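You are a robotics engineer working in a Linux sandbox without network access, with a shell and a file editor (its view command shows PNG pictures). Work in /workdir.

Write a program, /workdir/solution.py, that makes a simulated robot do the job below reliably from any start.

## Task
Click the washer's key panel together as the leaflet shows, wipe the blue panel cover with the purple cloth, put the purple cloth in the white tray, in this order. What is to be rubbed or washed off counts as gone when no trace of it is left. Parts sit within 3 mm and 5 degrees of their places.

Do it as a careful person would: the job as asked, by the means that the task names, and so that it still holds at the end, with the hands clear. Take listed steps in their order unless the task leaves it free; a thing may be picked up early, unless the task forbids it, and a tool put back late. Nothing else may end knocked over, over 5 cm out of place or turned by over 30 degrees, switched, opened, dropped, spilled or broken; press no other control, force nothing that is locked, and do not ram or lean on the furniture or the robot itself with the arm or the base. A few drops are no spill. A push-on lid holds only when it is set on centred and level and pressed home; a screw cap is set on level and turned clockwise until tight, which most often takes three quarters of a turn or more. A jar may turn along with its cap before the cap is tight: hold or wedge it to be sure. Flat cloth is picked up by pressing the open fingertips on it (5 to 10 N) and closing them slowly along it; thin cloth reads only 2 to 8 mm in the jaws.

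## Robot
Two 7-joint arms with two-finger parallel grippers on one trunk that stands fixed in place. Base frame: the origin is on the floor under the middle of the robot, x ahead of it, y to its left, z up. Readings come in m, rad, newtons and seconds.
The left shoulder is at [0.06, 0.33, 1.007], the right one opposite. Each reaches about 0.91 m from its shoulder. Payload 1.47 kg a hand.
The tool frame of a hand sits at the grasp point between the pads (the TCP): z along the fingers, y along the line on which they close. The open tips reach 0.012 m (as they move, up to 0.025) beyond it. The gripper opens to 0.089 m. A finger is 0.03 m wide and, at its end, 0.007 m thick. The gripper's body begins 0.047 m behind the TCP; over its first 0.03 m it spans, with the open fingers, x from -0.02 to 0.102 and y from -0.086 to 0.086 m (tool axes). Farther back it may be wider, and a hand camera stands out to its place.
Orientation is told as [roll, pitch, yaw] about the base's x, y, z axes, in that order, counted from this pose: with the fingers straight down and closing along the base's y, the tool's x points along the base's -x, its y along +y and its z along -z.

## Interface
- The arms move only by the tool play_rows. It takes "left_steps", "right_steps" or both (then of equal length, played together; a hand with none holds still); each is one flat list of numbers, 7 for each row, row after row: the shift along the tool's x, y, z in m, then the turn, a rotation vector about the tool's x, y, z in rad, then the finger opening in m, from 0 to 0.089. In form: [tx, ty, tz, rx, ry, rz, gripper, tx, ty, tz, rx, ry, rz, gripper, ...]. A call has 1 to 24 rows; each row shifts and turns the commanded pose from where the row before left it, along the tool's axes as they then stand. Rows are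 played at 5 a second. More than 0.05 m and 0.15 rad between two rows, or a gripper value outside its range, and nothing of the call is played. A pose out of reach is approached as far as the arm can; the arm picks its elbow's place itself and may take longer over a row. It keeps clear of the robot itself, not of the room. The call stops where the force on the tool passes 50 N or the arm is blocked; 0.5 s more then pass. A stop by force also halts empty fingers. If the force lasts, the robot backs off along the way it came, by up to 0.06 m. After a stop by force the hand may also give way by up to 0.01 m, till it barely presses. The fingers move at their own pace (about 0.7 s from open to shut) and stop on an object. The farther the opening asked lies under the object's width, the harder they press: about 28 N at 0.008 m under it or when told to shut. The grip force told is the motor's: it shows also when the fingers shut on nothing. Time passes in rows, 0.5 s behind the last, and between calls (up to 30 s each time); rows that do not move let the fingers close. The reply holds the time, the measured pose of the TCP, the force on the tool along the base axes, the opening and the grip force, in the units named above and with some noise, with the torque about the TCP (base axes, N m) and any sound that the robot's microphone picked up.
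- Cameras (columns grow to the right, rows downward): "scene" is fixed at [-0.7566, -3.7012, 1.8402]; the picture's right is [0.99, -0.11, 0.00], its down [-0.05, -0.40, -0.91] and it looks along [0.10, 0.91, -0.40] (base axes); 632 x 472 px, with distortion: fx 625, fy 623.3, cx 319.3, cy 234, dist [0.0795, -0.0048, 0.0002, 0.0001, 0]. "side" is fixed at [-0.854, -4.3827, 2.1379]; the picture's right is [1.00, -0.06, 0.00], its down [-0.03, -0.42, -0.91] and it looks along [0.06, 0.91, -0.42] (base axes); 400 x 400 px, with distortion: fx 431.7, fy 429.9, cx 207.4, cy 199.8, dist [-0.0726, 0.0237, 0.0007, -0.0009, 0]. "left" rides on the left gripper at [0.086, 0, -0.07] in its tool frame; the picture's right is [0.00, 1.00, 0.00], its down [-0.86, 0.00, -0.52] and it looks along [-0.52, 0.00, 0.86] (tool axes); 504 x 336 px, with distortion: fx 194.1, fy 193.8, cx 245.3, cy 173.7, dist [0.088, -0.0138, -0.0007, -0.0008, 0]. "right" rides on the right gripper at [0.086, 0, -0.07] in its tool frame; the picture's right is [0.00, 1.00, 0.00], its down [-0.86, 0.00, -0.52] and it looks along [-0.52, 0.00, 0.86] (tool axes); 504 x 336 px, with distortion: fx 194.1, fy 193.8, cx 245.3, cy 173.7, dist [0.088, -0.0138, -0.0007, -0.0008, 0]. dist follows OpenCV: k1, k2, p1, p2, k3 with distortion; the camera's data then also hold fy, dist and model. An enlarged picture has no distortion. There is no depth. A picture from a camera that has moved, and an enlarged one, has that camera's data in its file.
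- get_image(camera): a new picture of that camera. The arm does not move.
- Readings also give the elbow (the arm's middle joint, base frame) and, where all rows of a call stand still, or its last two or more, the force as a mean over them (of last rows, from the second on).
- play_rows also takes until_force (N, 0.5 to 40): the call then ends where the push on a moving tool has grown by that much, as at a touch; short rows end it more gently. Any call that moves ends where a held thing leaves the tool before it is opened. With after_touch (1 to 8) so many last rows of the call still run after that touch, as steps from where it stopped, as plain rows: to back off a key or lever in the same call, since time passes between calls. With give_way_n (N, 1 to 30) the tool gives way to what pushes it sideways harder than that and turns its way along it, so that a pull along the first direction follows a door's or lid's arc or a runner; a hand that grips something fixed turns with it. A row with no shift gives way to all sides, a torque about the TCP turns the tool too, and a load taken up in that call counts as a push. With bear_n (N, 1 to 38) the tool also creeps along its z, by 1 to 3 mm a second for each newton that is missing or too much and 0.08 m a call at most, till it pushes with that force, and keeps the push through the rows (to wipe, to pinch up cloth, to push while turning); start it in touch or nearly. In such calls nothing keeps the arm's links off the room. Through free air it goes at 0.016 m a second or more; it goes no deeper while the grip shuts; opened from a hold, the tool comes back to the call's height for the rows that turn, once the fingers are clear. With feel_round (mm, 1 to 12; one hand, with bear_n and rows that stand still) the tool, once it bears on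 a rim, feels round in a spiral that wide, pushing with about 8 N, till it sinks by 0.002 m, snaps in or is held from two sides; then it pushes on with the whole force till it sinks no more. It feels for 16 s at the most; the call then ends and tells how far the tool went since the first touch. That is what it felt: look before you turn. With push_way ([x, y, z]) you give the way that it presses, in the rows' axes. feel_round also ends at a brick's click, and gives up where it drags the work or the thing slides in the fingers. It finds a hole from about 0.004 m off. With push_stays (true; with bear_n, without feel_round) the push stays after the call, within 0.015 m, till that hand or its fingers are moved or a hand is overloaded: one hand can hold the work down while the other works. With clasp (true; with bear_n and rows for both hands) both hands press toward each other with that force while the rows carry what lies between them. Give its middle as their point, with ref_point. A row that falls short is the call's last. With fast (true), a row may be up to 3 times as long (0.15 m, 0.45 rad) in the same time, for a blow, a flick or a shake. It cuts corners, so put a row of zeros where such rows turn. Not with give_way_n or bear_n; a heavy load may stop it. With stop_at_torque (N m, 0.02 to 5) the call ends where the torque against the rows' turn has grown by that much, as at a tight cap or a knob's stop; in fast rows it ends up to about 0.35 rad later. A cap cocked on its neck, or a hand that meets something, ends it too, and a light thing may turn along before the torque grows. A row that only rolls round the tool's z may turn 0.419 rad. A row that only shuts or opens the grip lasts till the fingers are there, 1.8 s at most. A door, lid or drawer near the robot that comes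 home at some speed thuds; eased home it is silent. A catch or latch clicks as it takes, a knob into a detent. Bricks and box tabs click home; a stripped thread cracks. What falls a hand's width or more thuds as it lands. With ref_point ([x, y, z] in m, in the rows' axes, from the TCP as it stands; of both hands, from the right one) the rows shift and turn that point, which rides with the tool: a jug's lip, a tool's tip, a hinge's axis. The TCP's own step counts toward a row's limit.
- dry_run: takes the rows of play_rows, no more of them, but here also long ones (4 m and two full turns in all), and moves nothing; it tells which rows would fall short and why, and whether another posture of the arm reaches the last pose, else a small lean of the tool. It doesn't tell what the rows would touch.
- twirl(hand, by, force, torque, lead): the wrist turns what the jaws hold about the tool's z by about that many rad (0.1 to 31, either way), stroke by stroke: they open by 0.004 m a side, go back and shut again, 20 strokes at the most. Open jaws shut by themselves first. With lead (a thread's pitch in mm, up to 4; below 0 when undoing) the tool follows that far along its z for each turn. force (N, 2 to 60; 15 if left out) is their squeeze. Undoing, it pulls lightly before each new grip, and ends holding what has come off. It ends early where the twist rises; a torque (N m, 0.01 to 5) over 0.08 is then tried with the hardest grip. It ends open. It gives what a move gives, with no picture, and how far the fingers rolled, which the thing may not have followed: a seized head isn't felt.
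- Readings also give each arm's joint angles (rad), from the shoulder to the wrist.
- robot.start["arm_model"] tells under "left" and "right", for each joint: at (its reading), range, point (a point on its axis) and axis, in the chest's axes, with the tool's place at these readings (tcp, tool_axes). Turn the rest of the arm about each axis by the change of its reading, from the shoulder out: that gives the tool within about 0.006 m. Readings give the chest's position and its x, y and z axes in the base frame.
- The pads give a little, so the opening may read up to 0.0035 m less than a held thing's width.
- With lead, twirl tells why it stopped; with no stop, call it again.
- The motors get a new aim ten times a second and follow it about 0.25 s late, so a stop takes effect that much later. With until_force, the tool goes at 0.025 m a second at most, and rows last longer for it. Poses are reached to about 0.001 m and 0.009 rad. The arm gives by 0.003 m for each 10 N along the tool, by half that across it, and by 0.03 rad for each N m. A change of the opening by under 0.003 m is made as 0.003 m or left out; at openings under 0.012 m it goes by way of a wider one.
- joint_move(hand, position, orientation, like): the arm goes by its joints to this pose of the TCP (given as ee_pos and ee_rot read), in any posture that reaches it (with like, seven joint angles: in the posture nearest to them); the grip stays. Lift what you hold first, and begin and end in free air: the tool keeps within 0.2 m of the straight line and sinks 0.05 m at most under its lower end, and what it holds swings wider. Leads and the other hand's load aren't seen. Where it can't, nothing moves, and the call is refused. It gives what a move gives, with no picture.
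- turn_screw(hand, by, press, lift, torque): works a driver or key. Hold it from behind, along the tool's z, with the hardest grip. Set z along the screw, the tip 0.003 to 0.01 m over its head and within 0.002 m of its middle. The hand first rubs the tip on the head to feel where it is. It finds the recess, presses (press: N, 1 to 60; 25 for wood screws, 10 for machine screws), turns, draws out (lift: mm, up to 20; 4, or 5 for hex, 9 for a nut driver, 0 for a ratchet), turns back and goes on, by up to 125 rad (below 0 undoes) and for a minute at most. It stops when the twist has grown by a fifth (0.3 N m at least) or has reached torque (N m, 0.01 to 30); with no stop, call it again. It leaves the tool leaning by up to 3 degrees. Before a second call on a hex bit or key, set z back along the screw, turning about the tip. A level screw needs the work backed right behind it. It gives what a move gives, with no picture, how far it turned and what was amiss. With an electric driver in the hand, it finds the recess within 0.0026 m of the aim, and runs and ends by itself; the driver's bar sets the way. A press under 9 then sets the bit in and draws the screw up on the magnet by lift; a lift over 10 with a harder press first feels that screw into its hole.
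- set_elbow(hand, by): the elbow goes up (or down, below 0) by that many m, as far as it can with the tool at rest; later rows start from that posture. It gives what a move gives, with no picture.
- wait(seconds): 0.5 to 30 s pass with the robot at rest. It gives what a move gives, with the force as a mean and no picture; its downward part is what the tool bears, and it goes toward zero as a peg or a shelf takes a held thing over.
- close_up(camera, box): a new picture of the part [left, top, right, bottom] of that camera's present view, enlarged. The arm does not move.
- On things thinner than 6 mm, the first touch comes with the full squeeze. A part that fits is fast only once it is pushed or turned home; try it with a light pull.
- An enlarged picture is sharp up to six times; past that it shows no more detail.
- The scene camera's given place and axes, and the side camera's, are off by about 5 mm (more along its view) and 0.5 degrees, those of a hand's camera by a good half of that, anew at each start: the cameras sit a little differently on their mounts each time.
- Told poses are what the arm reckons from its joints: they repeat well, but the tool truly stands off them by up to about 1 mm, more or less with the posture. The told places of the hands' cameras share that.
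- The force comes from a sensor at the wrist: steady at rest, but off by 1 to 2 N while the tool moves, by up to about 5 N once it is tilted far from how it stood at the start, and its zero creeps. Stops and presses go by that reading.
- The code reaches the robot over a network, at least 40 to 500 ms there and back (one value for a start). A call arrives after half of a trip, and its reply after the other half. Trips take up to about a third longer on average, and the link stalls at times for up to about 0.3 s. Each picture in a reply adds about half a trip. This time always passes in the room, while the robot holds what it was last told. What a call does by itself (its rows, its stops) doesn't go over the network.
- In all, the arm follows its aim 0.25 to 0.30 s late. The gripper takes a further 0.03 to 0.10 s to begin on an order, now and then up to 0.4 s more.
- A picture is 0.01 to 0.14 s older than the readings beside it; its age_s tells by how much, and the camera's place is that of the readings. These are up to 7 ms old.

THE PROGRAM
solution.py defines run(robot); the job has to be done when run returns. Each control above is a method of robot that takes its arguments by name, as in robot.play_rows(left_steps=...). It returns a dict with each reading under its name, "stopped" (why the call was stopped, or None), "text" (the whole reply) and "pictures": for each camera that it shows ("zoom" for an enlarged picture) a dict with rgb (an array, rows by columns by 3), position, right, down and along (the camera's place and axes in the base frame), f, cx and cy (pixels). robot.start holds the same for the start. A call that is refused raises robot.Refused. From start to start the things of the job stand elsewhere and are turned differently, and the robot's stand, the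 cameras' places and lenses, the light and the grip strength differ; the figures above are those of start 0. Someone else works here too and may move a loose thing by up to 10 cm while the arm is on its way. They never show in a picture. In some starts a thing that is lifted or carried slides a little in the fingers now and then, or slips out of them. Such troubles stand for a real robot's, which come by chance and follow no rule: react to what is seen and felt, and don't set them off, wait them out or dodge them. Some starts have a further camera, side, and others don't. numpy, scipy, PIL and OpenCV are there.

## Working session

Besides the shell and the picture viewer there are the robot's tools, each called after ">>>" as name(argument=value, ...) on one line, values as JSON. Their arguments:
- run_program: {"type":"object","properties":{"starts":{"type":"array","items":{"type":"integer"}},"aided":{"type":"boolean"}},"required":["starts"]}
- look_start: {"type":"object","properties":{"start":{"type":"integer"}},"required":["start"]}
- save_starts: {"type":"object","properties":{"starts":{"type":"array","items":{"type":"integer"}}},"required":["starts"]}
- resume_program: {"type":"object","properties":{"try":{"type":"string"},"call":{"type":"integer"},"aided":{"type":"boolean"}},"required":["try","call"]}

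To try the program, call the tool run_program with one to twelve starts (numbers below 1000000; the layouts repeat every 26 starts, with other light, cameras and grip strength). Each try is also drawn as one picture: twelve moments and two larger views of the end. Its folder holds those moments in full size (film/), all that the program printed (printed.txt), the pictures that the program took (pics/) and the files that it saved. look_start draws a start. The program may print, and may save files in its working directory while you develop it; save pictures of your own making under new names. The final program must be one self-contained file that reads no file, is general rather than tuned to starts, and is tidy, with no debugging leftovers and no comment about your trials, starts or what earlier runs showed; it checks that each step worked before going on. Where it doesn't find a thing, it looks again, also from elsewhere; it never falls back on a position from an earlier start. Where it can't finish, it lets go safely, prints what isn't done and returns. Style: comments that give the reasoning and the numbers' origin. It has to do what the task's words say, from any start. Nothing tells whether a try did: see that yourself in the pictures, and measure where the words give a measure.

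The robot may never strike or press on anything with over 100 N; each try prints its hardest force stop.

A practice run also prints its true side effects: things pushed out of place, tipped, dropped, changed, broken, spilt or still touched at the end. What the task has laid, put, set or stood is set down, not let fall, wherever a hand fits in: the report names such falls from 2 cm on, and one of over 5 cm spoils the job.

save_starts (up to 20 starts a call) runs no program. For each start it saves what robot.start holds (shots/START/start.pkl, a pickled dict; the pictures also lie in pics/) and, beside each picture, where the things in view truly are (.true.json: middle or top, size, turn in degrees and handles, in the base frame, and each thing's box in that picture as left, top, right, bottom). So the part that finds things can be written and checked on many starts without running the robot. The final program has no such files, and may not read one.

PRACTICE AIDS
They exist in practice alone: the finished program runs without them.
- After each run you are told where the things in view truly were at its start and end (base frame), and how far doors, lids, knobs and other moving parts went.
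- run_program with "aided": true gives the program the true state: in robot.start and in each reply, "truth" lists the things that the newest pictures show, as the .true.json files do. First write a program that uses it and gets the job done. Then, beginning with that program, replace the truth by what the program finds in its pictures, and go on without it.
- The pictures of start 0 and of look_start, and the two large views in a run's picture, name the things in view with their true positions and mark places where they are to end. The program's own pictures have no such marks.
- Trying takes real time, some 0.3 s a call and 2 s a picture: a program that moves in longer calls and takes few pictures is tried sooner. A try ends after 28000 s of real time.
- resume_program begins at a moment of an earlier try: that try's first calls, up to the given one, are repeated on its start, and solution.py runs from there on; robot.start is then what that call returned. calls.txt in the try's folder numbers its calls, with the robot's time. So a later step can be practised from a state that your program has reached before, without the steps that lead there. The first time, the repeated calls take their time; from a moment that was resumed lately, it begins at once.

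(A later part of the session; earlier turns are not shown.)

```bash
cd /workdir && cat src/c_parts.py src/d_hand.py
```

```text
# --------------------------------------------------------------------------------- the parts
# Sizes and colours were measured in close pictures of the parts. Hues are angles in the plane of
# log(red/green) and log(blue/green); strengths allow for glare, which halves them.

class Part:
    """size: (u, v, w); face: w of the surface that shows the colour; details: the places worth
    enlarging; width: what the jaws read when they hold it; top: a flat place to press on."""

    def __init__(self, name, size, face, colour, shapes, details=(), width=0, top=None):
        self.name, self.size, self.face, self.colour = name, size, face, colour
        self.shapes, self.details, self.width, self.top = shapes, details, width * MM, top


KEYS = (10, 40, 70, 100, 133, 165)   # u of the six switches and of the holes over them
PINS = ((-172, 0), (149, 12.5))
RELAY = -22.8                        # u of the relay, the one tall block on the board
HEADER = -105                        # u of the header and of the window over it

SHELL = Part(
    "beige shell", (374, 50, 24), 20, lambda c: hue_like(c, 280, 22, 0.12),
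    [Shape("light", rectangle(0, 0, 374, 50, 24)), Shape("dark", rectangle(0, 0, 368, 44, 24))]
    + [Shape("light", circle(u, v, 6, 21.3)) for u, v in PINS],
    details=[rectangle(u, 0, 90, 64, 24) for u in (-155, 155)])

BOARD_BUT_RELAY = (
    [Shape("green", rectangle(0, 0, 360, 38, 0), rectangle(0, 0, 360, 38, 1.6)),
     Shape("not green", rectangle(HEADER, 5, 40, 6, 1.6), rectangle(HEADER, 5, 40, 6, 5),
           rectangle(HEADER, 5, 37.6, 3.6, 6.2))]
    + [Shape("not green", circle(u, v, 7.2, 1.6)) for u, v in PINS]
    + [Shape("light", rectangle(u, 0, 12.1, 12.1, 7.4)) for u in KEYS])

BOARD = Part(
    "green circuit board", (360, 38, 15), 2, lambda c: hue_like(c, 210, 18, 0.25),
    BOARD_BUT_RELAY
    + [Shape("not green", rectangle(RELAY, 0, 21.8, 21.8, 1.6), rectangle(RELAY, 0, 21.8, 21.8, 14.6))],
    width=22, top=(RELAY, 0, 14.6))

DIGITS = ([Shape("not blue", np.array([(-6.9, -6.7, 12), (2.1, -6.7, 12), (-2.4, 5.6, 12)]) * MM)]
          + [Shape("blue", rectangle(u, v, 10.5, 6.05, 12))
             for u in (-34.25, -18.7, 14.05, 31.45) for v in (-3.9, 3.85)])

DISPLAY = Part(
    "black display", (100, 28, 12), 12,
    lambda c: np.maximum(ramp(c[..., 0], -0.3, -0.5) * ramp(norm(c[..., 1:], axis=-1), 0.2, 0.1),
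                         hue_like(c, 303, 14, 0.15)),
    [Shape("any", rectangle(0, 0, 100, 28, 0), rectangle(0, 0, 100, 28, 12))] + DIGITS,
    details=[rectangle(0, 0, 120, 50, 12)], width=28, top=(0, 0, 12))

COVER = Part(
    "blue cover", (381, 57, 14), 14, lambda c: hue_like(c, 142, 20, 0.11),
    [Shape("blue", rectangle(0, 0, 381, 57, 14))]
    + [Shape("dark or not blue", circle(u, 0, 21, 14)) for u in KEYS],
    details=[rectangle(90, 0, 215, 75, 14)], width=57, top=(-12, 0, 14))

# The caps differ only in colour.
CAP = Part(
    "cap", (20, 20, 20), 17, None,
    [Shape("any", circle(0, 0, 18.8, 0), circle(0, 0, 20, 0.8), circle(0, 0, 20, 18.2),
           circle(0, 0, 19.2, 18.7), circle(0, 0, 6, 20)),
     Shape("any", circle(0, 0, 19.7, 18.4))],
    details=[rectangle(0, 0, 50, 50, 10)], width=19.5)
SILVER, RED, GREEN = (
    Part(name, CAP.size, CAP.face, colour, CAP.shapes, CAP.details)
    for name, colour in (("silver cap", lambda c: pale_like(c, 0.115)),
                         ("red cap", lambda c: hue_like(c, 355, 18, 0.4)),
                         ("green cap", lambda c: hue_like(c, 215, 18, 0.35))))
CAPS = (SILVER, SILVER, SILVER, SILVER, RED, GREEN)   # hole by hole, as the leaflet shows them

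TRAY = Part(
    "white tray", (235, 180, 30), 30, lambda c: pale_like(c, -0.06),
    [Shape("any", rectangle(0, 0, 235, 180, 30))])

CLOTH = Part("purple cloth", (180, 90, 6), 6, lambda c: hue_like(c, 67, 22, 0.25), [])


# ---------------------------------------------------------------------------------- the hands

class Grip:
    """How a hand takes a part: the tool's attitude in the part's frame, the point (u, v, w) for
    the fingers' lowest edge, and the opening (mm) on the way down and for letting go."""

    def __init__(self, part, heading, tilt, point, opening, release=None):
        self.part, self.R, self.point = part, attitude(heading * DEG, tilt * DEG), np.array(point, float)
        self.opening, self.release = opening * MM, (release or opening) * MM

    def tool(self, pose):
        return pose @ fingers_at(self.point * MM, self.R, self.part.width)

    def stance(self, pose):
        """60 mm higher and a little back, the camera sees the part past the fingers. The arm
        stands nearly as it will for the grip, so its errors are the same for both."""
        tool = self.tool(pose.levelled())
        return tool.shifted(0.06 * UP - 0.025 * unit(tool.R[:, 0] * [1, 1, 0]))


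# The board is thin and fits the shell closely, so it is carried by its relay.
BOARD_GRIP = Grip(BOARD, 90, 15, (RELAY, -12.5, 3.6), 30)
# The fingertips go 5 mm into the shell with the display: 28 + 2 * 7 of its 44 mm. Opened by more
# than 1 mm in there, they wedge and lift the shell.
DISPLAY_GRIP = Grip(DISPLAY, 0, 20, (-5, 0, 7), 45, release=28.6)
# Tilted along the cover, the left hand reaches the shell and its camera sees the holes.
COVER_GRIP = Grip(COVER, 0, 30, (-35, 0, 2), 75)
# 24 degrees bring the first hole within the right hand's reach. Next to a fitted cap there are
# 10 mm for a finger.
CAP_GRIP = Grip(CAP, 0, 24, (-4, 0, 8.5), 32, release=22.5)


class Hand:
    """One arm with its gripper, its wrist sensor and its camera."""

    def __init__(self, robot, side):
        self.robot, self.side = robot, side
        self.outward = 1 if side == "left" else -1
        self.shoulder = np.array(robot.start["chest position"]) + [0.06, 0.33 * self.outward, 0]
        self.mount, self.tint = Pose(), np.zeros(3)
        self.table = 0.74       # a usual table's height, for the first look; then measured
        self.part = None        # what the hand holds ...
        self.held = Pose()      # ... how that sits in the tool's frame ...
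        self.origin = Pose()    # ... and the tool's pose when it took it
        self.snaps = 0
        self.other, self.parked = None, False
        self.read(robot.start)
        self.aim, self.opening = self.pose, WIDE_OPEN

    def read(self, reply):
        turned = Rotation.from_euler("xyz", reply[self.side + "_ee_rot"]).as_matrix()
        self.pose = Pose(turned @ np.diag([-1.0, 1.0, -1.0]), reply[self.side + "_ee_pos"])
        self.gap = reply[self.side + "_finger_gap"]
        self.force = np.array(reply[self.side + "_wrist_force"])
        self.joints, self.elbow = reply[self.side + "_joint angles"], reply[self.side + "_elbow"]
        self.stopped = reply["stopped"] or ("out of reach" if "out of reach" in reply["text"] else None)
        self.snaps += any("snap" in line for line in reply["text"].split("\n") if line.startswith("heard"))

    # ---- moving

    def wrist(self, tool):
        """The wrist as seen from the shoulder. By the arm's model it is 0.247 m behind the TCP
        and 0.076 m off the tool's axis, on the shoulder's side."""
        fingers = tool.R[:, 2]
        line = tool.t - 0.247 * fingers - self.shoulder
        return line - 0.076 * unit(line - fingers * (line @ fingers))

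    def spare_reach(self, tool):
        """How far the arm (0.297 + 0.351 m) is from being stretched out, or the hand from the wall;
        below 0, do not go there. The last joint turns about 135 degrees either way from ahead."""
        if abs(angles_of(tool.R)[0]) > 132 * DEG:
            return -1.0
        return min(0.645 - norm(self.wrist(tool)), side_room(tool))

    def wrist_bend(self, tool):
        """The angle between forearm and fingers with the elbow up; it counts against the pose
        once the fingers rise above the forearm's line. Near 0 the wrist may flip over."""
        wrist = self.wrist(tool)
        at_wrist = np.arccos(min((0.351 ** 2 + wrist @ wrist - 0.297 ** 2) / (2 * 0.351 * norm(wrist)), 1))
        dip = at_wrist + 12.7 * DEG - np.arcsin(unit(wrist)[2])   # the forearm is cranked by 12.7 degrees
        out = unit(wrist * [1, 1, 0])
        above, aside = tool.R[:, 2] @ (np.sin(dip) * out + np.cos(dip) * UP), tool.R[:, 2] @ np.cross(UP, out)
        return np.hypot(above, aside) - 2 * max(above, 0)

    def view_of(self, point, distance, heading=0, tilt=31):
        """A pose from which the camera looks at a point, as near that tilt as the arm likes."""
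        views = [camera_over(point, distance, heading * DEG, other * DEG)
                 for other in sorted(range(-9, 52, 5), key=lambda other: abs(other - tilt))]
        return max(views, key=lambda view: (min(self.spare_reach(view), 0.005), min(self.wrist_bend(view), 0.3)))

    def rows(self, *poses, step=0.045, rest=3):
        """Rows from the present aim through some poses, halting at each so no corner is cut.

        Heading, tilt and lean change evenly, so the hand never turns round the back.
        """
        rows, last = [], self.aim
        for goal in poses:
            start, first = last, angles_of(last.R)
            change = angles_of(goal.R) - first
            count = int(np.ceil(max(norm(goal.t - start.t) / step, np.abs(change).sum() / 0.14) - 1e-6))
            for share in np.arange(1, count + 1) / max(count, 1):
                pose = Pose(attitude(*(first + share * change)), start.t + share * (goal.t - start.t))
                if side_room(pose) < min(side_room(last), -0.01):
                    raise Trouble("the left hand would come too near the wall")
                rows.append([*last.R.T @ (pose.t - last.t), *turn_of(last.R.T @ pose.R), self.opening])
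                last = pose
            rows += self.still(1 if count and rest else 0)
        return rows + self.still(max(rest - 1, 0))

    def still(self, count):
        return [[0, 0, 0, 0, 0, 0, self.opening]] * count

    def send(self, rows, **options):
        self.parked = False
        for first in range(0, len(rows), 24):
            batch = np.array(rows[first:first + 24], float)
            self.read(self.robot.play_rows(**{self.side + "_steps": batch.ravel().tolist()}, **options))
            for row in batch:
                self.aim = self.aim @ Pose(turn(row[3:6]), row[:3])
            if self.stopped:
                self.aim = self.pose   # a stop also sets the robot's aim to where the hand is
                break

    def play(self, rows, **options):
        """Play rows; False if they were stopped. Raises Trouble when what was held is gone."""
        self.send(rows, **options)
        if self.part and not self.holds(self.part):
            name, self.part = self.part.name, None
            raise Trouble(f"the {name} slipped out of the fingers")
        if self.stopped == "out of reach":
            raise Trouble(f"the {self.side} arm cannot reach that far")
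        return not self.stopped

    def move(self, *poses, step=0.045):
        """Move through free air, and make sure of having arrived."""
        if not self.play(self.rows(*poses, step=step)):
            if "left the tool" not in self.stopped or not self.play(self.rows(poses[-1], step=step)):
                raise Trouble(f"the {self.side} arm was stopped: {self.stopped}")
        miss = self.pose.t - self.aim.t
        if norm(miss) > 6 * MM:
            self.aim = self.pose
            raise Trouble(f"the {self.side} arm cannot get where it should")
        # Readings are rounded and the joints stick a little: trust aim and reading by halves.
        self.aim = Pose(turn(turn_of(self.pose.R @ self.aim.R.T) / 2) @ self.aim.R, self.aim.t + miss / 2)

    def nudge(self, goal):
        """Steps under 1 mm or 0.4 degrees are lost in the joints' friction: go by a detour."""
        self.move(goal.turned(np.array([1, 1, 2]) * DEG).shifted(6 * MM * UP), goal)

    def rise(self, height, step=0.015):
        self.move(self.aim.shifted(height * UP), step=step)

    def lifted(self, pose, height):
        """A pose raised to at least this height over the table, and drawn in if the arm is too short."""
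        pose = pose.shifted(UP * max(0, self.table + height - pose.t[2]))
        wrist = self.wrist(pose)
        return pose.shifted(-unit(wrist * [1, 1, 0]) * max(norm(wrist) - 0.642, 0))

    def travel(self, goal, opening=WIDE_OPEN):
        """Go over all that stands on the table, with the other arm out of the way. The finished
        panel is 48 mm high, and the tips are up to 30 mm under the TCP."""
        if not self.other.parked:
            self.other.park()
        if self.aim.t[2] < self.table + 0.085:
            self.move(self.lifted(self.aim, 0.09), step=0.02)
        if abs(self.joints[2]) > 1.1 or abs(self.joints[4]) > 2 or abs(self.elbow[1]) > 0.44:
            self.park()
        if not self.part:
            self.opening = opening
        # Turning far while tilted far would take the fingers through the forearm's line.
        (first, tilt, _), (last, next_tilt, _) = angles_of(self.aim.R), angles_of(goal.R)
        detour = []
        if abs(last - first) > 45 * DEG and max(tilt, next_tilt) > 40 * DEG:
            heading, place = (first, self.aim.t) if tilt > next_tilt else (last, goal.t)
            detour = [self.lifted(Pose(attitude(heading, 15 * DEG), place), 0.09)]
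        self.move(*detour, self.lifted(goal, 0.09), goal)

    def park(self):
        """Get out of the way, and into a plain posture: with many moves the elbow drifts sideways,
        till the shoulder or the wrist flips over and comes near the end of its range."""
        if self.aim.t[2] < self.table + 0.15:   # a joint move may sink by 0.05 m
            self.send(self.rows(self.lifted(self.aim, 0.09), self.lifted(self.aim, 0.16), step=0.03))
        self.read(self.robot.joint_move(hand=self.side, position=[0.52, 0.35 * self.outward, self.table + 0.22],
                                        orientation=[0, 0, np.pi], like=[0, 0.1, 0, 2, 0, 1.1, 0]))
        self.aim, self.parked = self.pose, not self.stopped
        if self.stopped:
            raise Trouble(f"the {self.side} arm was stopped: {self.stopped}")

    def face_forward(self):
        """Roll the hand so that its camera is on the far side, the way its last joint allows."""
        model = self.robot.start["arm_model"][self.side]
        sense = np.sign(np.dot(model["axis"][6], model["tool_axes"][2]))
        heading = angles_of(self.pose.R)[0]
        roll = min((heading, heading - np.copysign(2 * np.pi, heading)), key=lambda a: abs(self.joints[6] + sense * a))
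        self.play([[0, 0, 0, 0, 0, roll / 10, self.opening]] * 10 + self.still(2))

    # ---- feeling

    def touch(self, depth, newtons=3, step=0.002, way=-UP):
        """Advance until something pushes back; True if it did."""
        for _ in range(2):
            goal = self.aim.shifted(way * depth)
            if self.play(self.rows(goal, step=step, rest=0), until_force=newtons):
                return False
            if "left the tool" not in self.stopped:
                break
            depth = (goal.t - self.pose.t) @ way
        return True

    def give(self):
        """How the arm yields to a force at the tool (m/N), as measured by pressing on the table.

        It is soft this far out, and a push from below also bends it outward.
        """
        out = (self.pose.t - self.shoulder) * [1, 1, 0]
        softness, out = (norm(out) / 0.72) ** 1.3 * MM, unit(out)
        axes = np.array([out, np.cross(UP, out), UP])
        return softness * axes.T @ np.array([[0.6, 0, 0.33], [0, 0.7, 0], [0.33, 0, 0.97]]) @ axes

    def bear(self, newtons, zero):
        """Change the aim so that the hand presses straight down with this force."""
        missing = UP * newtons - (self.force - zero)
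        self.play(self.rows(self.aim.shifted(-self.give() @ missing), step=0.003))

    def feel_for(self, top, R, spread=0.0):
        """Set the fingertips lightly on a place. Returns what the sensor reads in free air."""
        self.travel(fingers_at(top + 0.011 * UP, R, spread), spread)
        self.play(self.still(1))
        zero = self.force
        if not self.touch(0.022, 2, 0.001):
            raise Trouble("the fingertips find nothing where the part was seen")
        self.play(self.still(3))
        return zero

    def press_home(self, top, R, levels):
        """Press a part with the closed fingertips, harder step by step, till it snaps. `top` is
        where its top belongs. True if it snapped, or lies that low from having snapped before."""
        before, zero = self.snaps, self.feel_for(top, R)
        height = self.pose.t[2]
        for newtons in levels:
            # The catches take within 3 mm: far more means that something else is yielding.
            if self.snaps > before or height - self.pose.t[2] > 6 * MM:
                break
            self.bear(newtons, zero)
        self.bear(1, zero)
        proud = self.pose.t[2] - fingers_at(top, R, 0).t[2]
        self.rise(0.015)
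        return self.snaps > before or abs(proud) < 1.5 * MM

    def drag(self, top, R, spread, way, twist=0.0):
        """Draw a part along by its top: the pads grip better than what it lies on. The push of
        4 N is renewed every 8 mm, as the part may sink off what it leans on."""
        zero = self.feel_for(top, R, spread)
        count = int(norm(way) / 0.008) + 1
        for _ in range(count):
            self.bear(4, np.r_[self.force[:2], zero[2]])
            goal = Pose(turn(UP * twist / count) @ self.aim.R, self.aim.t + way / count)
            if not self.play(self.rows(goal, step=0.002), until_force=8):
                break

    def wiggle(self, radius, twist=0.0):
        """Rub the held part round in a widening spiral with 3 N, so that it drops into its seat."""
        centre = self.aim.shifted(-self.give() @ UP * 3)
        rows, last = [], self.aim
        for a in np.linspace(0, 5 * np.pi, 21):
            share = a / (5 * np.pi)
            pose = Pose(turn(UP * twist * share * np.sin(1.6 * a)) @ centre.R,
                        centre.t + radius * share * np.array([np.cos(a), np.sin(a), 0]))
            rows.append([*last.R.T @ (pose.t - last.t), *turn_of(last.R.T @ pose.R), self.opening])
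            last = pose
        if self.play(rows + self.still(2)):
            self.play(self.rows(self.pose))   # aim at where it has come to rest: that ends the push

    # ---- holding

    def jaws(self, opening):
        self.opening = opening
        self.play(self.still(4))

    def holds(self, part):
        if part is CLOTH:
            return 1.5 * MM < self.gap < 18 * MM
        return abs(self.gap - part.width) < 3 * MM

    def take(self, pose, grip):
        """Come down round a part, feeling for anything in the way, and close on it."""
        part, tool, up = grip.part, grip.tool(pose), pose.R[:, 2]
        self.opening = grip.opening
        self.move(tool.shifted(0.024 * up))
        if self.touch(0.024, 4, 0.004, -up):
            tips = self.pose.t - fingers_at(np.zeros(3), self.pose.R, self.gap).t
            if pose.place_of(tips)[2] > part.size[2] - 3:
                raise Trouble(f"the fingers met something on the way to the {part.name}")
        self.play(self.still(2))
        self.held, self.origin = self.pose.inverse() @ pose, self.pose
        self.jaws(0)
        if not self.holds(part):
            self.jaws(grip.opening)
            raise Trouble(f"the jaws did not close on the {part.name}")
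        self.part = part

    def pinch(self):
        """Press the open fingertips on the cloth with 7 N, close them slowly, and lift it."""
        if not self.touch(0.075, 3, 0.003):
            raise Trouble("the fingers do not meet the cloth")
        self.origin = self.pose
        self.play(self.still(6), bear_n=7)
        closing = [[0, 0, 0, 0, 0, 0, gap] for gap in np.linspace(self.opening, 0, 21)[1:]]
        self.opening = 0
        self.play(closing + self.still(3), bear_n=7)
        # The press has left the robot's aim under the hand, by what the arm yields to 7 N.
        self.aim = self.pose.shifted(-self.give() @ UP * 7)
        if self.holds(CLOTH):
            self.rise(0.025, 0.008)
        if not self.holds(CLOTH):
            self.jaws(self.gap + 0.02)
            raise Trouble("the fingers did not get hold of the cloth")
        self.part = CLOTH
        self.rise(0.115, 0.02)

    def holding(self):
        return self.pose @ self.held

    def tool_for(self, goal):
        """The tool pose that brings the held part to a pose."""
        return goal @ self.held.inverse()

    def release(self, opening):
        self.part = None
        self.jaws(opening)

    def set_down(self, opening):
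        """Lower what is held from about 10 mm till it rests on the table, and let it go."""
        if not self.touch(0.022, 2):
            raise Trouble(f"the {self.part.name} does not meet the table")
        self.release(opening)

    def withdraw(self):
        """After a mishap: put what is still held back where it was, and get clear."""
        try:
            if self.part:
                top = max(self.aim.t[2], self.origin.t[2]) + 0.02 - self.table
                self.move(self.lifted(self.aim, top), self.lifted(self.origin, top), step=0.02)
                self.move(self.origin.shifted(0.02 * UP), step=0.02)
                self.touch(0.025, step=0.003)
        except Trouble as trouble:
            print(f"  {trouble}")
        if self.part:
            self.release(self.gap + (0.035 if self.part is CLOTH else 0.01))
        if self.aim.t[2] < self.table + 0.085:
            self.send(self.rows(self.lifted(self.aim, 0.09), step=0.01))

    # ---- looking

    def look(self, *regions):
        """A wide picture, and an enlarged one of each region (points in the base frame)."""
        picture = self.robot.get_image(camera=self.side)["pictures"][self.side]
        shots = [Shot(picture, self.gap, self.mount, self.tint)]
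        size = np.array(shots[0].rgb.shape[1::-1])
        for region in regions:
            pixels = np.clip(shots[0].project(region), 0, size)
            half = np.maximum(np.ptp(pixels, axis=0) / 2, size / 12)   # sharp up to six times
            middle = np.clip((pixels.min(0) + pixels.max(0)) / 2, half, size - half)
            box = [int(value) for value in (*middle - half, *middle + half)]
            picture = self.robot.close_up(camera=self.side, box=box)["pictures"]["zoom"]
            shots.append(Shot(picture, self.gap, self.mount, self.tint))
        return shots

    def look_at(self, part, pose, *more):
        return self.look(*(pose.carry(detail) for detail in part.details), *more)
```

```bash
cd /workdir && cat src/e_find.py
```

```text
# ---------------------------------------------------------------------------- finding the parts

# How far a pose may be off (mm along u, v, w; degrees about them).
LEVEL = (10, 10, 2, 0.2, 0.2, 3)
ANYHOW = (10, 10, 10, 4, 4, 4)
# Points of the table that a hand looks at from 0.32 m, one after the other, till it finds a
# thing. Each picture takes in about 0.75 m by 0.4 m; y counts outward on that hand's side.
SURVEYS = {"left": ((0.62, 0.08), (0.72, 0.26), (0.62, -0.1), (0.76, 0.05), (0.56, 0.28)),
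           "right": ((0.63, 0.23), (0.66, 0.0), (0.75, 0.2), (0.6, 0.42), (0.56, -0.12))}


def survey(hand):
    for x, y in SURVEYS[hand.side]:
        hand.travel(hand.view_of(np.array([x, y * hand.outward, hand.table]), 0.32))
        shot = hand.look()[0]
        if not hand.tint.any():
            plan = Plan(shot, hand.table)
            hand.tint = shot.tint = np.median(plan.colours[plan.seen], 0)   # most of it is table
        yield shot


def sight(part, shot, base, count=2):
    """Rough poses of a part that may lie flat at some height, best first."""
    places = Plan(shot, base + part.face * MM).matches(part, count + 2)
    return [pose.moved(w=-part.face) for score, pose in places if score > 0.3][:count]


def both_ways(pose):
    return pose, pose.turned(UP * np.pi)


def refine(part, start, shots, table):
    """Fit a part from a rough pose. A narrow thing is taken to lie level if that explains the
    edges about as well, since its roll is the least certain."""
    fit = Fit(part.shapes, start, shots, ANYHOW, (8, 5, 3, 1.5, 0.8))
    if fit.share > 0.3 and fit.pose.slant < 15 * DEG:
        face = fit.pose.at(w=part.face)
        height = face[2] - part.face * MM
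        start = Pose.flat(*face[:2], table if abs(height - table) < 5 * MM else height, fit.pose.yaw)
        level = Fit(part.shapes, start, shots, LEVEL, (3, 1.5, 0.8))
        if level.count > 0.94 * fit.count:
            level.pose = level.pose.levelled()
            return level
    return fit


def search(part, shots, table, best=None):
    """The best fit of a part anywhere in the pictures: on the table, on the jig, on the shell;
    level, else leaning to either side, or shifted by one key along its row."""
    for roll, shift in ((0, 0), (22, 0), (-22, 0), (0, 31), (0, -31)):
        for height in (0, 12, 24, 36):
            for rough in sight(part, shots[0], table + height * MM):
                for start in both_ways(rough.turned([roll * DEG, 0, 0], (0, 0, part.face)).moved(shift)):
                    fit = refine(part, start, shots, table)
                    if best is None or (fit.sure, fit.count) > (best.sure, best.count):
                        best = fit
            if best and best.sure and not best.lost:
                return best
    return best


def find(hand, part, stance, guess=None):
    """Measure a part from close by: from stance(pose), and from 50 mm nearer the robot, since
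    it takes two views to tell how high it lies and how it leans.

    If it is not where it was last seen, look round the table for it, and come close again.
    """
    def leads():
        if guess:
            yield guess
        for shot in survey(hand):
            fit = search(part, [shot], hand.table)
            if fit and fit.share > 0.4:
                yield fit.pose

    for lead in leads():
        for _ in range(3):
            views = [view for view in (stance(lead), hand.view_of(lead.t, 0.2)) if hand.spare_reach(view) > 0]
            if not views:
                break
            shots = []
            for back in (0.05, 0):
                hand.travel(views[0].shifted((-back, 0, 0)))
                shots = hand.look_at(part, lead) + shots
            fit = refine(part, lead, shots, hand.table)
            if fit.lost or fit.share < 0.72:
                fit = search(part, shots, hand.table, fit)
            if fit.share < 0.4:
                break
            if fit.sure and fit.pose.near(lead, 12 * MM) and abs(wrap(fit.pose.yaw - lead.yaw)) < 8 * DEG:
                return fit.pose
            lead = fit.pose
    raise Trouble(f"the {part.name} is not to be found within the {hand.side} hand's reach")


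def from_above(hand, part, distance):
    return lambda pose: hand.view_of(pose.at(w=part.size[2]), distance)


def calibrate(hand):
    """Find the camera's true place on the hand (it is told up to 8 mm wrong) and the table's
    height, from five views of the cover: its outline and six holes fix its pose well."""
    cover = next((fit.pose for shot in survey(hand) for fit in [search(COVER, [shot], hand.table)]
                  if fit and fit.share > 0.5), None)
    if not cover:
        raise Trouble("the blue cover is not to be seen")
    spot = 60 if hand.side == "left" else 130   # among the holes, toward this arm
    hand.mount, sightings = Pose(), []
    for heading, tilt in ((-80, 31), (-40, 1), (0, 21), (40, 1), (80, 31)):
        view = hand.view_of(cover.at(spot, 0, 14), 0.2, heading, tilt)
        if hand.spare_reach(view) > 0:
            hand.travel(view)
            shots = hand.look_at(COVER, cover)
            fit = Fit(COVER.shapes, cover, shots, ANYHOW, (10, 6, 3, 1.5, 0.8))
            if fit.lost or not fit.sure:
                fit = Fit(COVER.shapes, search(COVER, shots, hand.table, fit).pose, shots, ANYHOW, (1.5, 0.8))
            if fit.sure:
                sightings.append((shots[0].told, fit))
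                cover = fit.pose
    if len(sightings) < 4:
        raise Trouble("the cover was not seen from enough sides")
    mount, cover, miss = camera_mount(sightings)
    if miss > 5:
        raise Trouble("the views of the cover do not agree")
    hand.mount, hand.table = mount, cover.t[2]


def find_in_hand(hand, shapes, grip, shots, reaches):
    """Correct how the held part sits. Between the pads it can only slide, or turn about the line
    on which they close; if it is not where it was, those ways are tried."""
    across = np.abs(grip.R[:, 1]).round()
    along = np.cross(across, UP)
    slack = np.r_[4 - 3 * across, 1.2 + 2 * across]
    expected, best = hand.holding(), None
    changes = [(a, b, c) for a in (0, -4, 4, -9, 9) for b in (0, -3, -7, 3) for c in (0, -4, 4)]
    for tip, drop, slide in sorted(changes, key=norm):
        start = expected.turned(across * tip * DEG, grip.point).moved(*(drop * UP + slide * along))
        fit = Fit(shapes, start, shots, slack, reaches, grip.point)
        if best is None or fit.share > best.share:
            best = fit
        if best.sure and best.share > 0.68:
            break
    if not best.sure:
        raise Trouble(f"the {hand.part.name} is not seen in the fingers as it should be")
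    hand.held = hand.pose.inverse() @ best.pose


def measure_cap(hand, part, lead):
    """The pose of a cap that stands or lies near a lead, and the picture round it; or None."""
    middle = (0, 0, 10)
    views = [CAP_GRIP.stance(Pose.flat(*lead.t, heading * DEG)) for heading in range(0, -91, -15)]
    view = max(views + [hand.view_of(lead.at(w=10), 0.15)],
               key=lambda view: (min(hand.spare_reach(view), 0.005), min(hand.wrist_bend(view), 0.3)))
    if hand.spare_reach(view) < 0:
        return None
    hand.travel(view)
    wide, shot = hand.look_at(part, lead)
    leads = sight(part, shot, lead.t[2])
    if not leads:
        return None
    start = min(leads, key=lambda other: norm(other.t - lead.t))
    lying = [start.turned(UP * yaw * DEG).turned([0, np.pi / 2, 0], middle) for yaw in range(0, 360, 30)]
    fits = [Fit(part.shapes[:1], pose, [shot], slack, (4, 2, 1.2, 0.6), middle) for pose, slack in
            [(start, (5, 5, 3, 0.05, 0.05, 0.05))] + [(pose, (3, 5, 5, 20, 1, 0.05)) for pose in lying]]
    fit = max(fits, key=lambda fit: fit.closeness)
    if fit.share < 0.7:
        return None
    cap = fit.pose
    sunk = start.at(*middle)[2] - cap.at(*middle)[2]
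    cap = cap.shifted(UP * sunk * (sunk > -7 * MM))   # else it is on the jig's ledge, 12 mm up
    if fit is not fits[0]:   # its ends look alike from above: look at the nearer one from the side
        cap = cap.turned([np.pi * (cap.R[:, 2] @ (cap.t - hand.shoulder) > 0), 0, 0], middle)
        hand.travel(view.shifted(0.09 * unit(cap.R[:, 2] * [1, 1, 0])))
        shot = hand.look_at(part, cap)[1]
        cap = Fit(part.shapes[:1], cap, [shot], (2, 2, 2, 5, 1, 0.05), (2, 1.2, 0.6), middle).pose
    # The wrong end shows the socket: 5.5 mm across, and far darker than what lies round it.
    socket, rim = (shot.colours(cap.carry(circle(0, 0, size, 20))[None])[..., 0].mean() for size in (3, 13))
    return cap.turned([np.pi * (socket < rim - 0.25), 0, 0], middle), wide


def find_cloth(hand, guess=None):
    """A plan from above the cloth, and for each cell how far it lies inside the cloth."""
    def purple(shot):
        plan = Plan(shot, hand.table + 0.01)
        mask = ((CLOTH.colour(plan.colours) > 0.5) & plan.seen).astype(np.uint8)
        _, labels, stats, _ = cv2.connectedComponentsWithStats(cv2.morphologyEx(mask, cv2.MORPH_CLOSE, disc(5)))
        areas = stats[:, cv2.CC_STAT_AREA] * (np.arange(len(stats)) > 0)
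        mask = (labels == np.argmax(areas)) & (areas.max() > 300)   # crumpled, it still covers 1000 cells
        return plan, cv2.distanceTransform(mask.astype(np.uint8), cv2.DIST_L2, 5) * plan.CELL

    def leads():
        if guess is not None:
            yield guess
        for shot in survey(hand):
            plan, depth = purple(shot)
            if depth.any():
                yield plan.points[depth > 0].mean(0)

    for lead in leads():
        hand.travel(hand.view_of(np.minimum(lead, (0.88, WORKSPACE - 0.11, 1)), 0.27))
        plan, depth = purple(hand.look()[0])
        if depth.any():
            return plan, depth
    raise Trouble("the purple cloth is not to be found")


def smudges_on(cover, shot):
    """(u, v) of the light smudges between the cover's end and its lettering; None if hidden.

    A smudge is some 5 mm across, hardly coloured, and 0.5 to 0.8 lighter than what lies round it.
    The digits are orange, reflections are broader, and the window's rim is narrower.
    """
    places = np.stack(np.meshgrid(np.arange(-186, -48, 0.5), np.arange(-16, 25, 0.5), [14]), -1)[:, :, 0]
    points = cover.carry(places * MM)
    colours = shot.colours(points)
    if ((CLOTH.colour(colours) > 0.5) | ~shot.sees(points)).mean() > 0.02:
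        return None
    light, red, blue = np.moveaxis(colours, -1, 0)
    grey = (light - 0.9 * np.maximum(abs(red - blue) - 0.1, 0)).astype(np.float32)
    small, broad = (cv2.morphologyEx(grey, cv2.MORPH_OPEN, disc(size)) for size in (5, 23))
    return places[small - broad > 0.2][:, :2]
```

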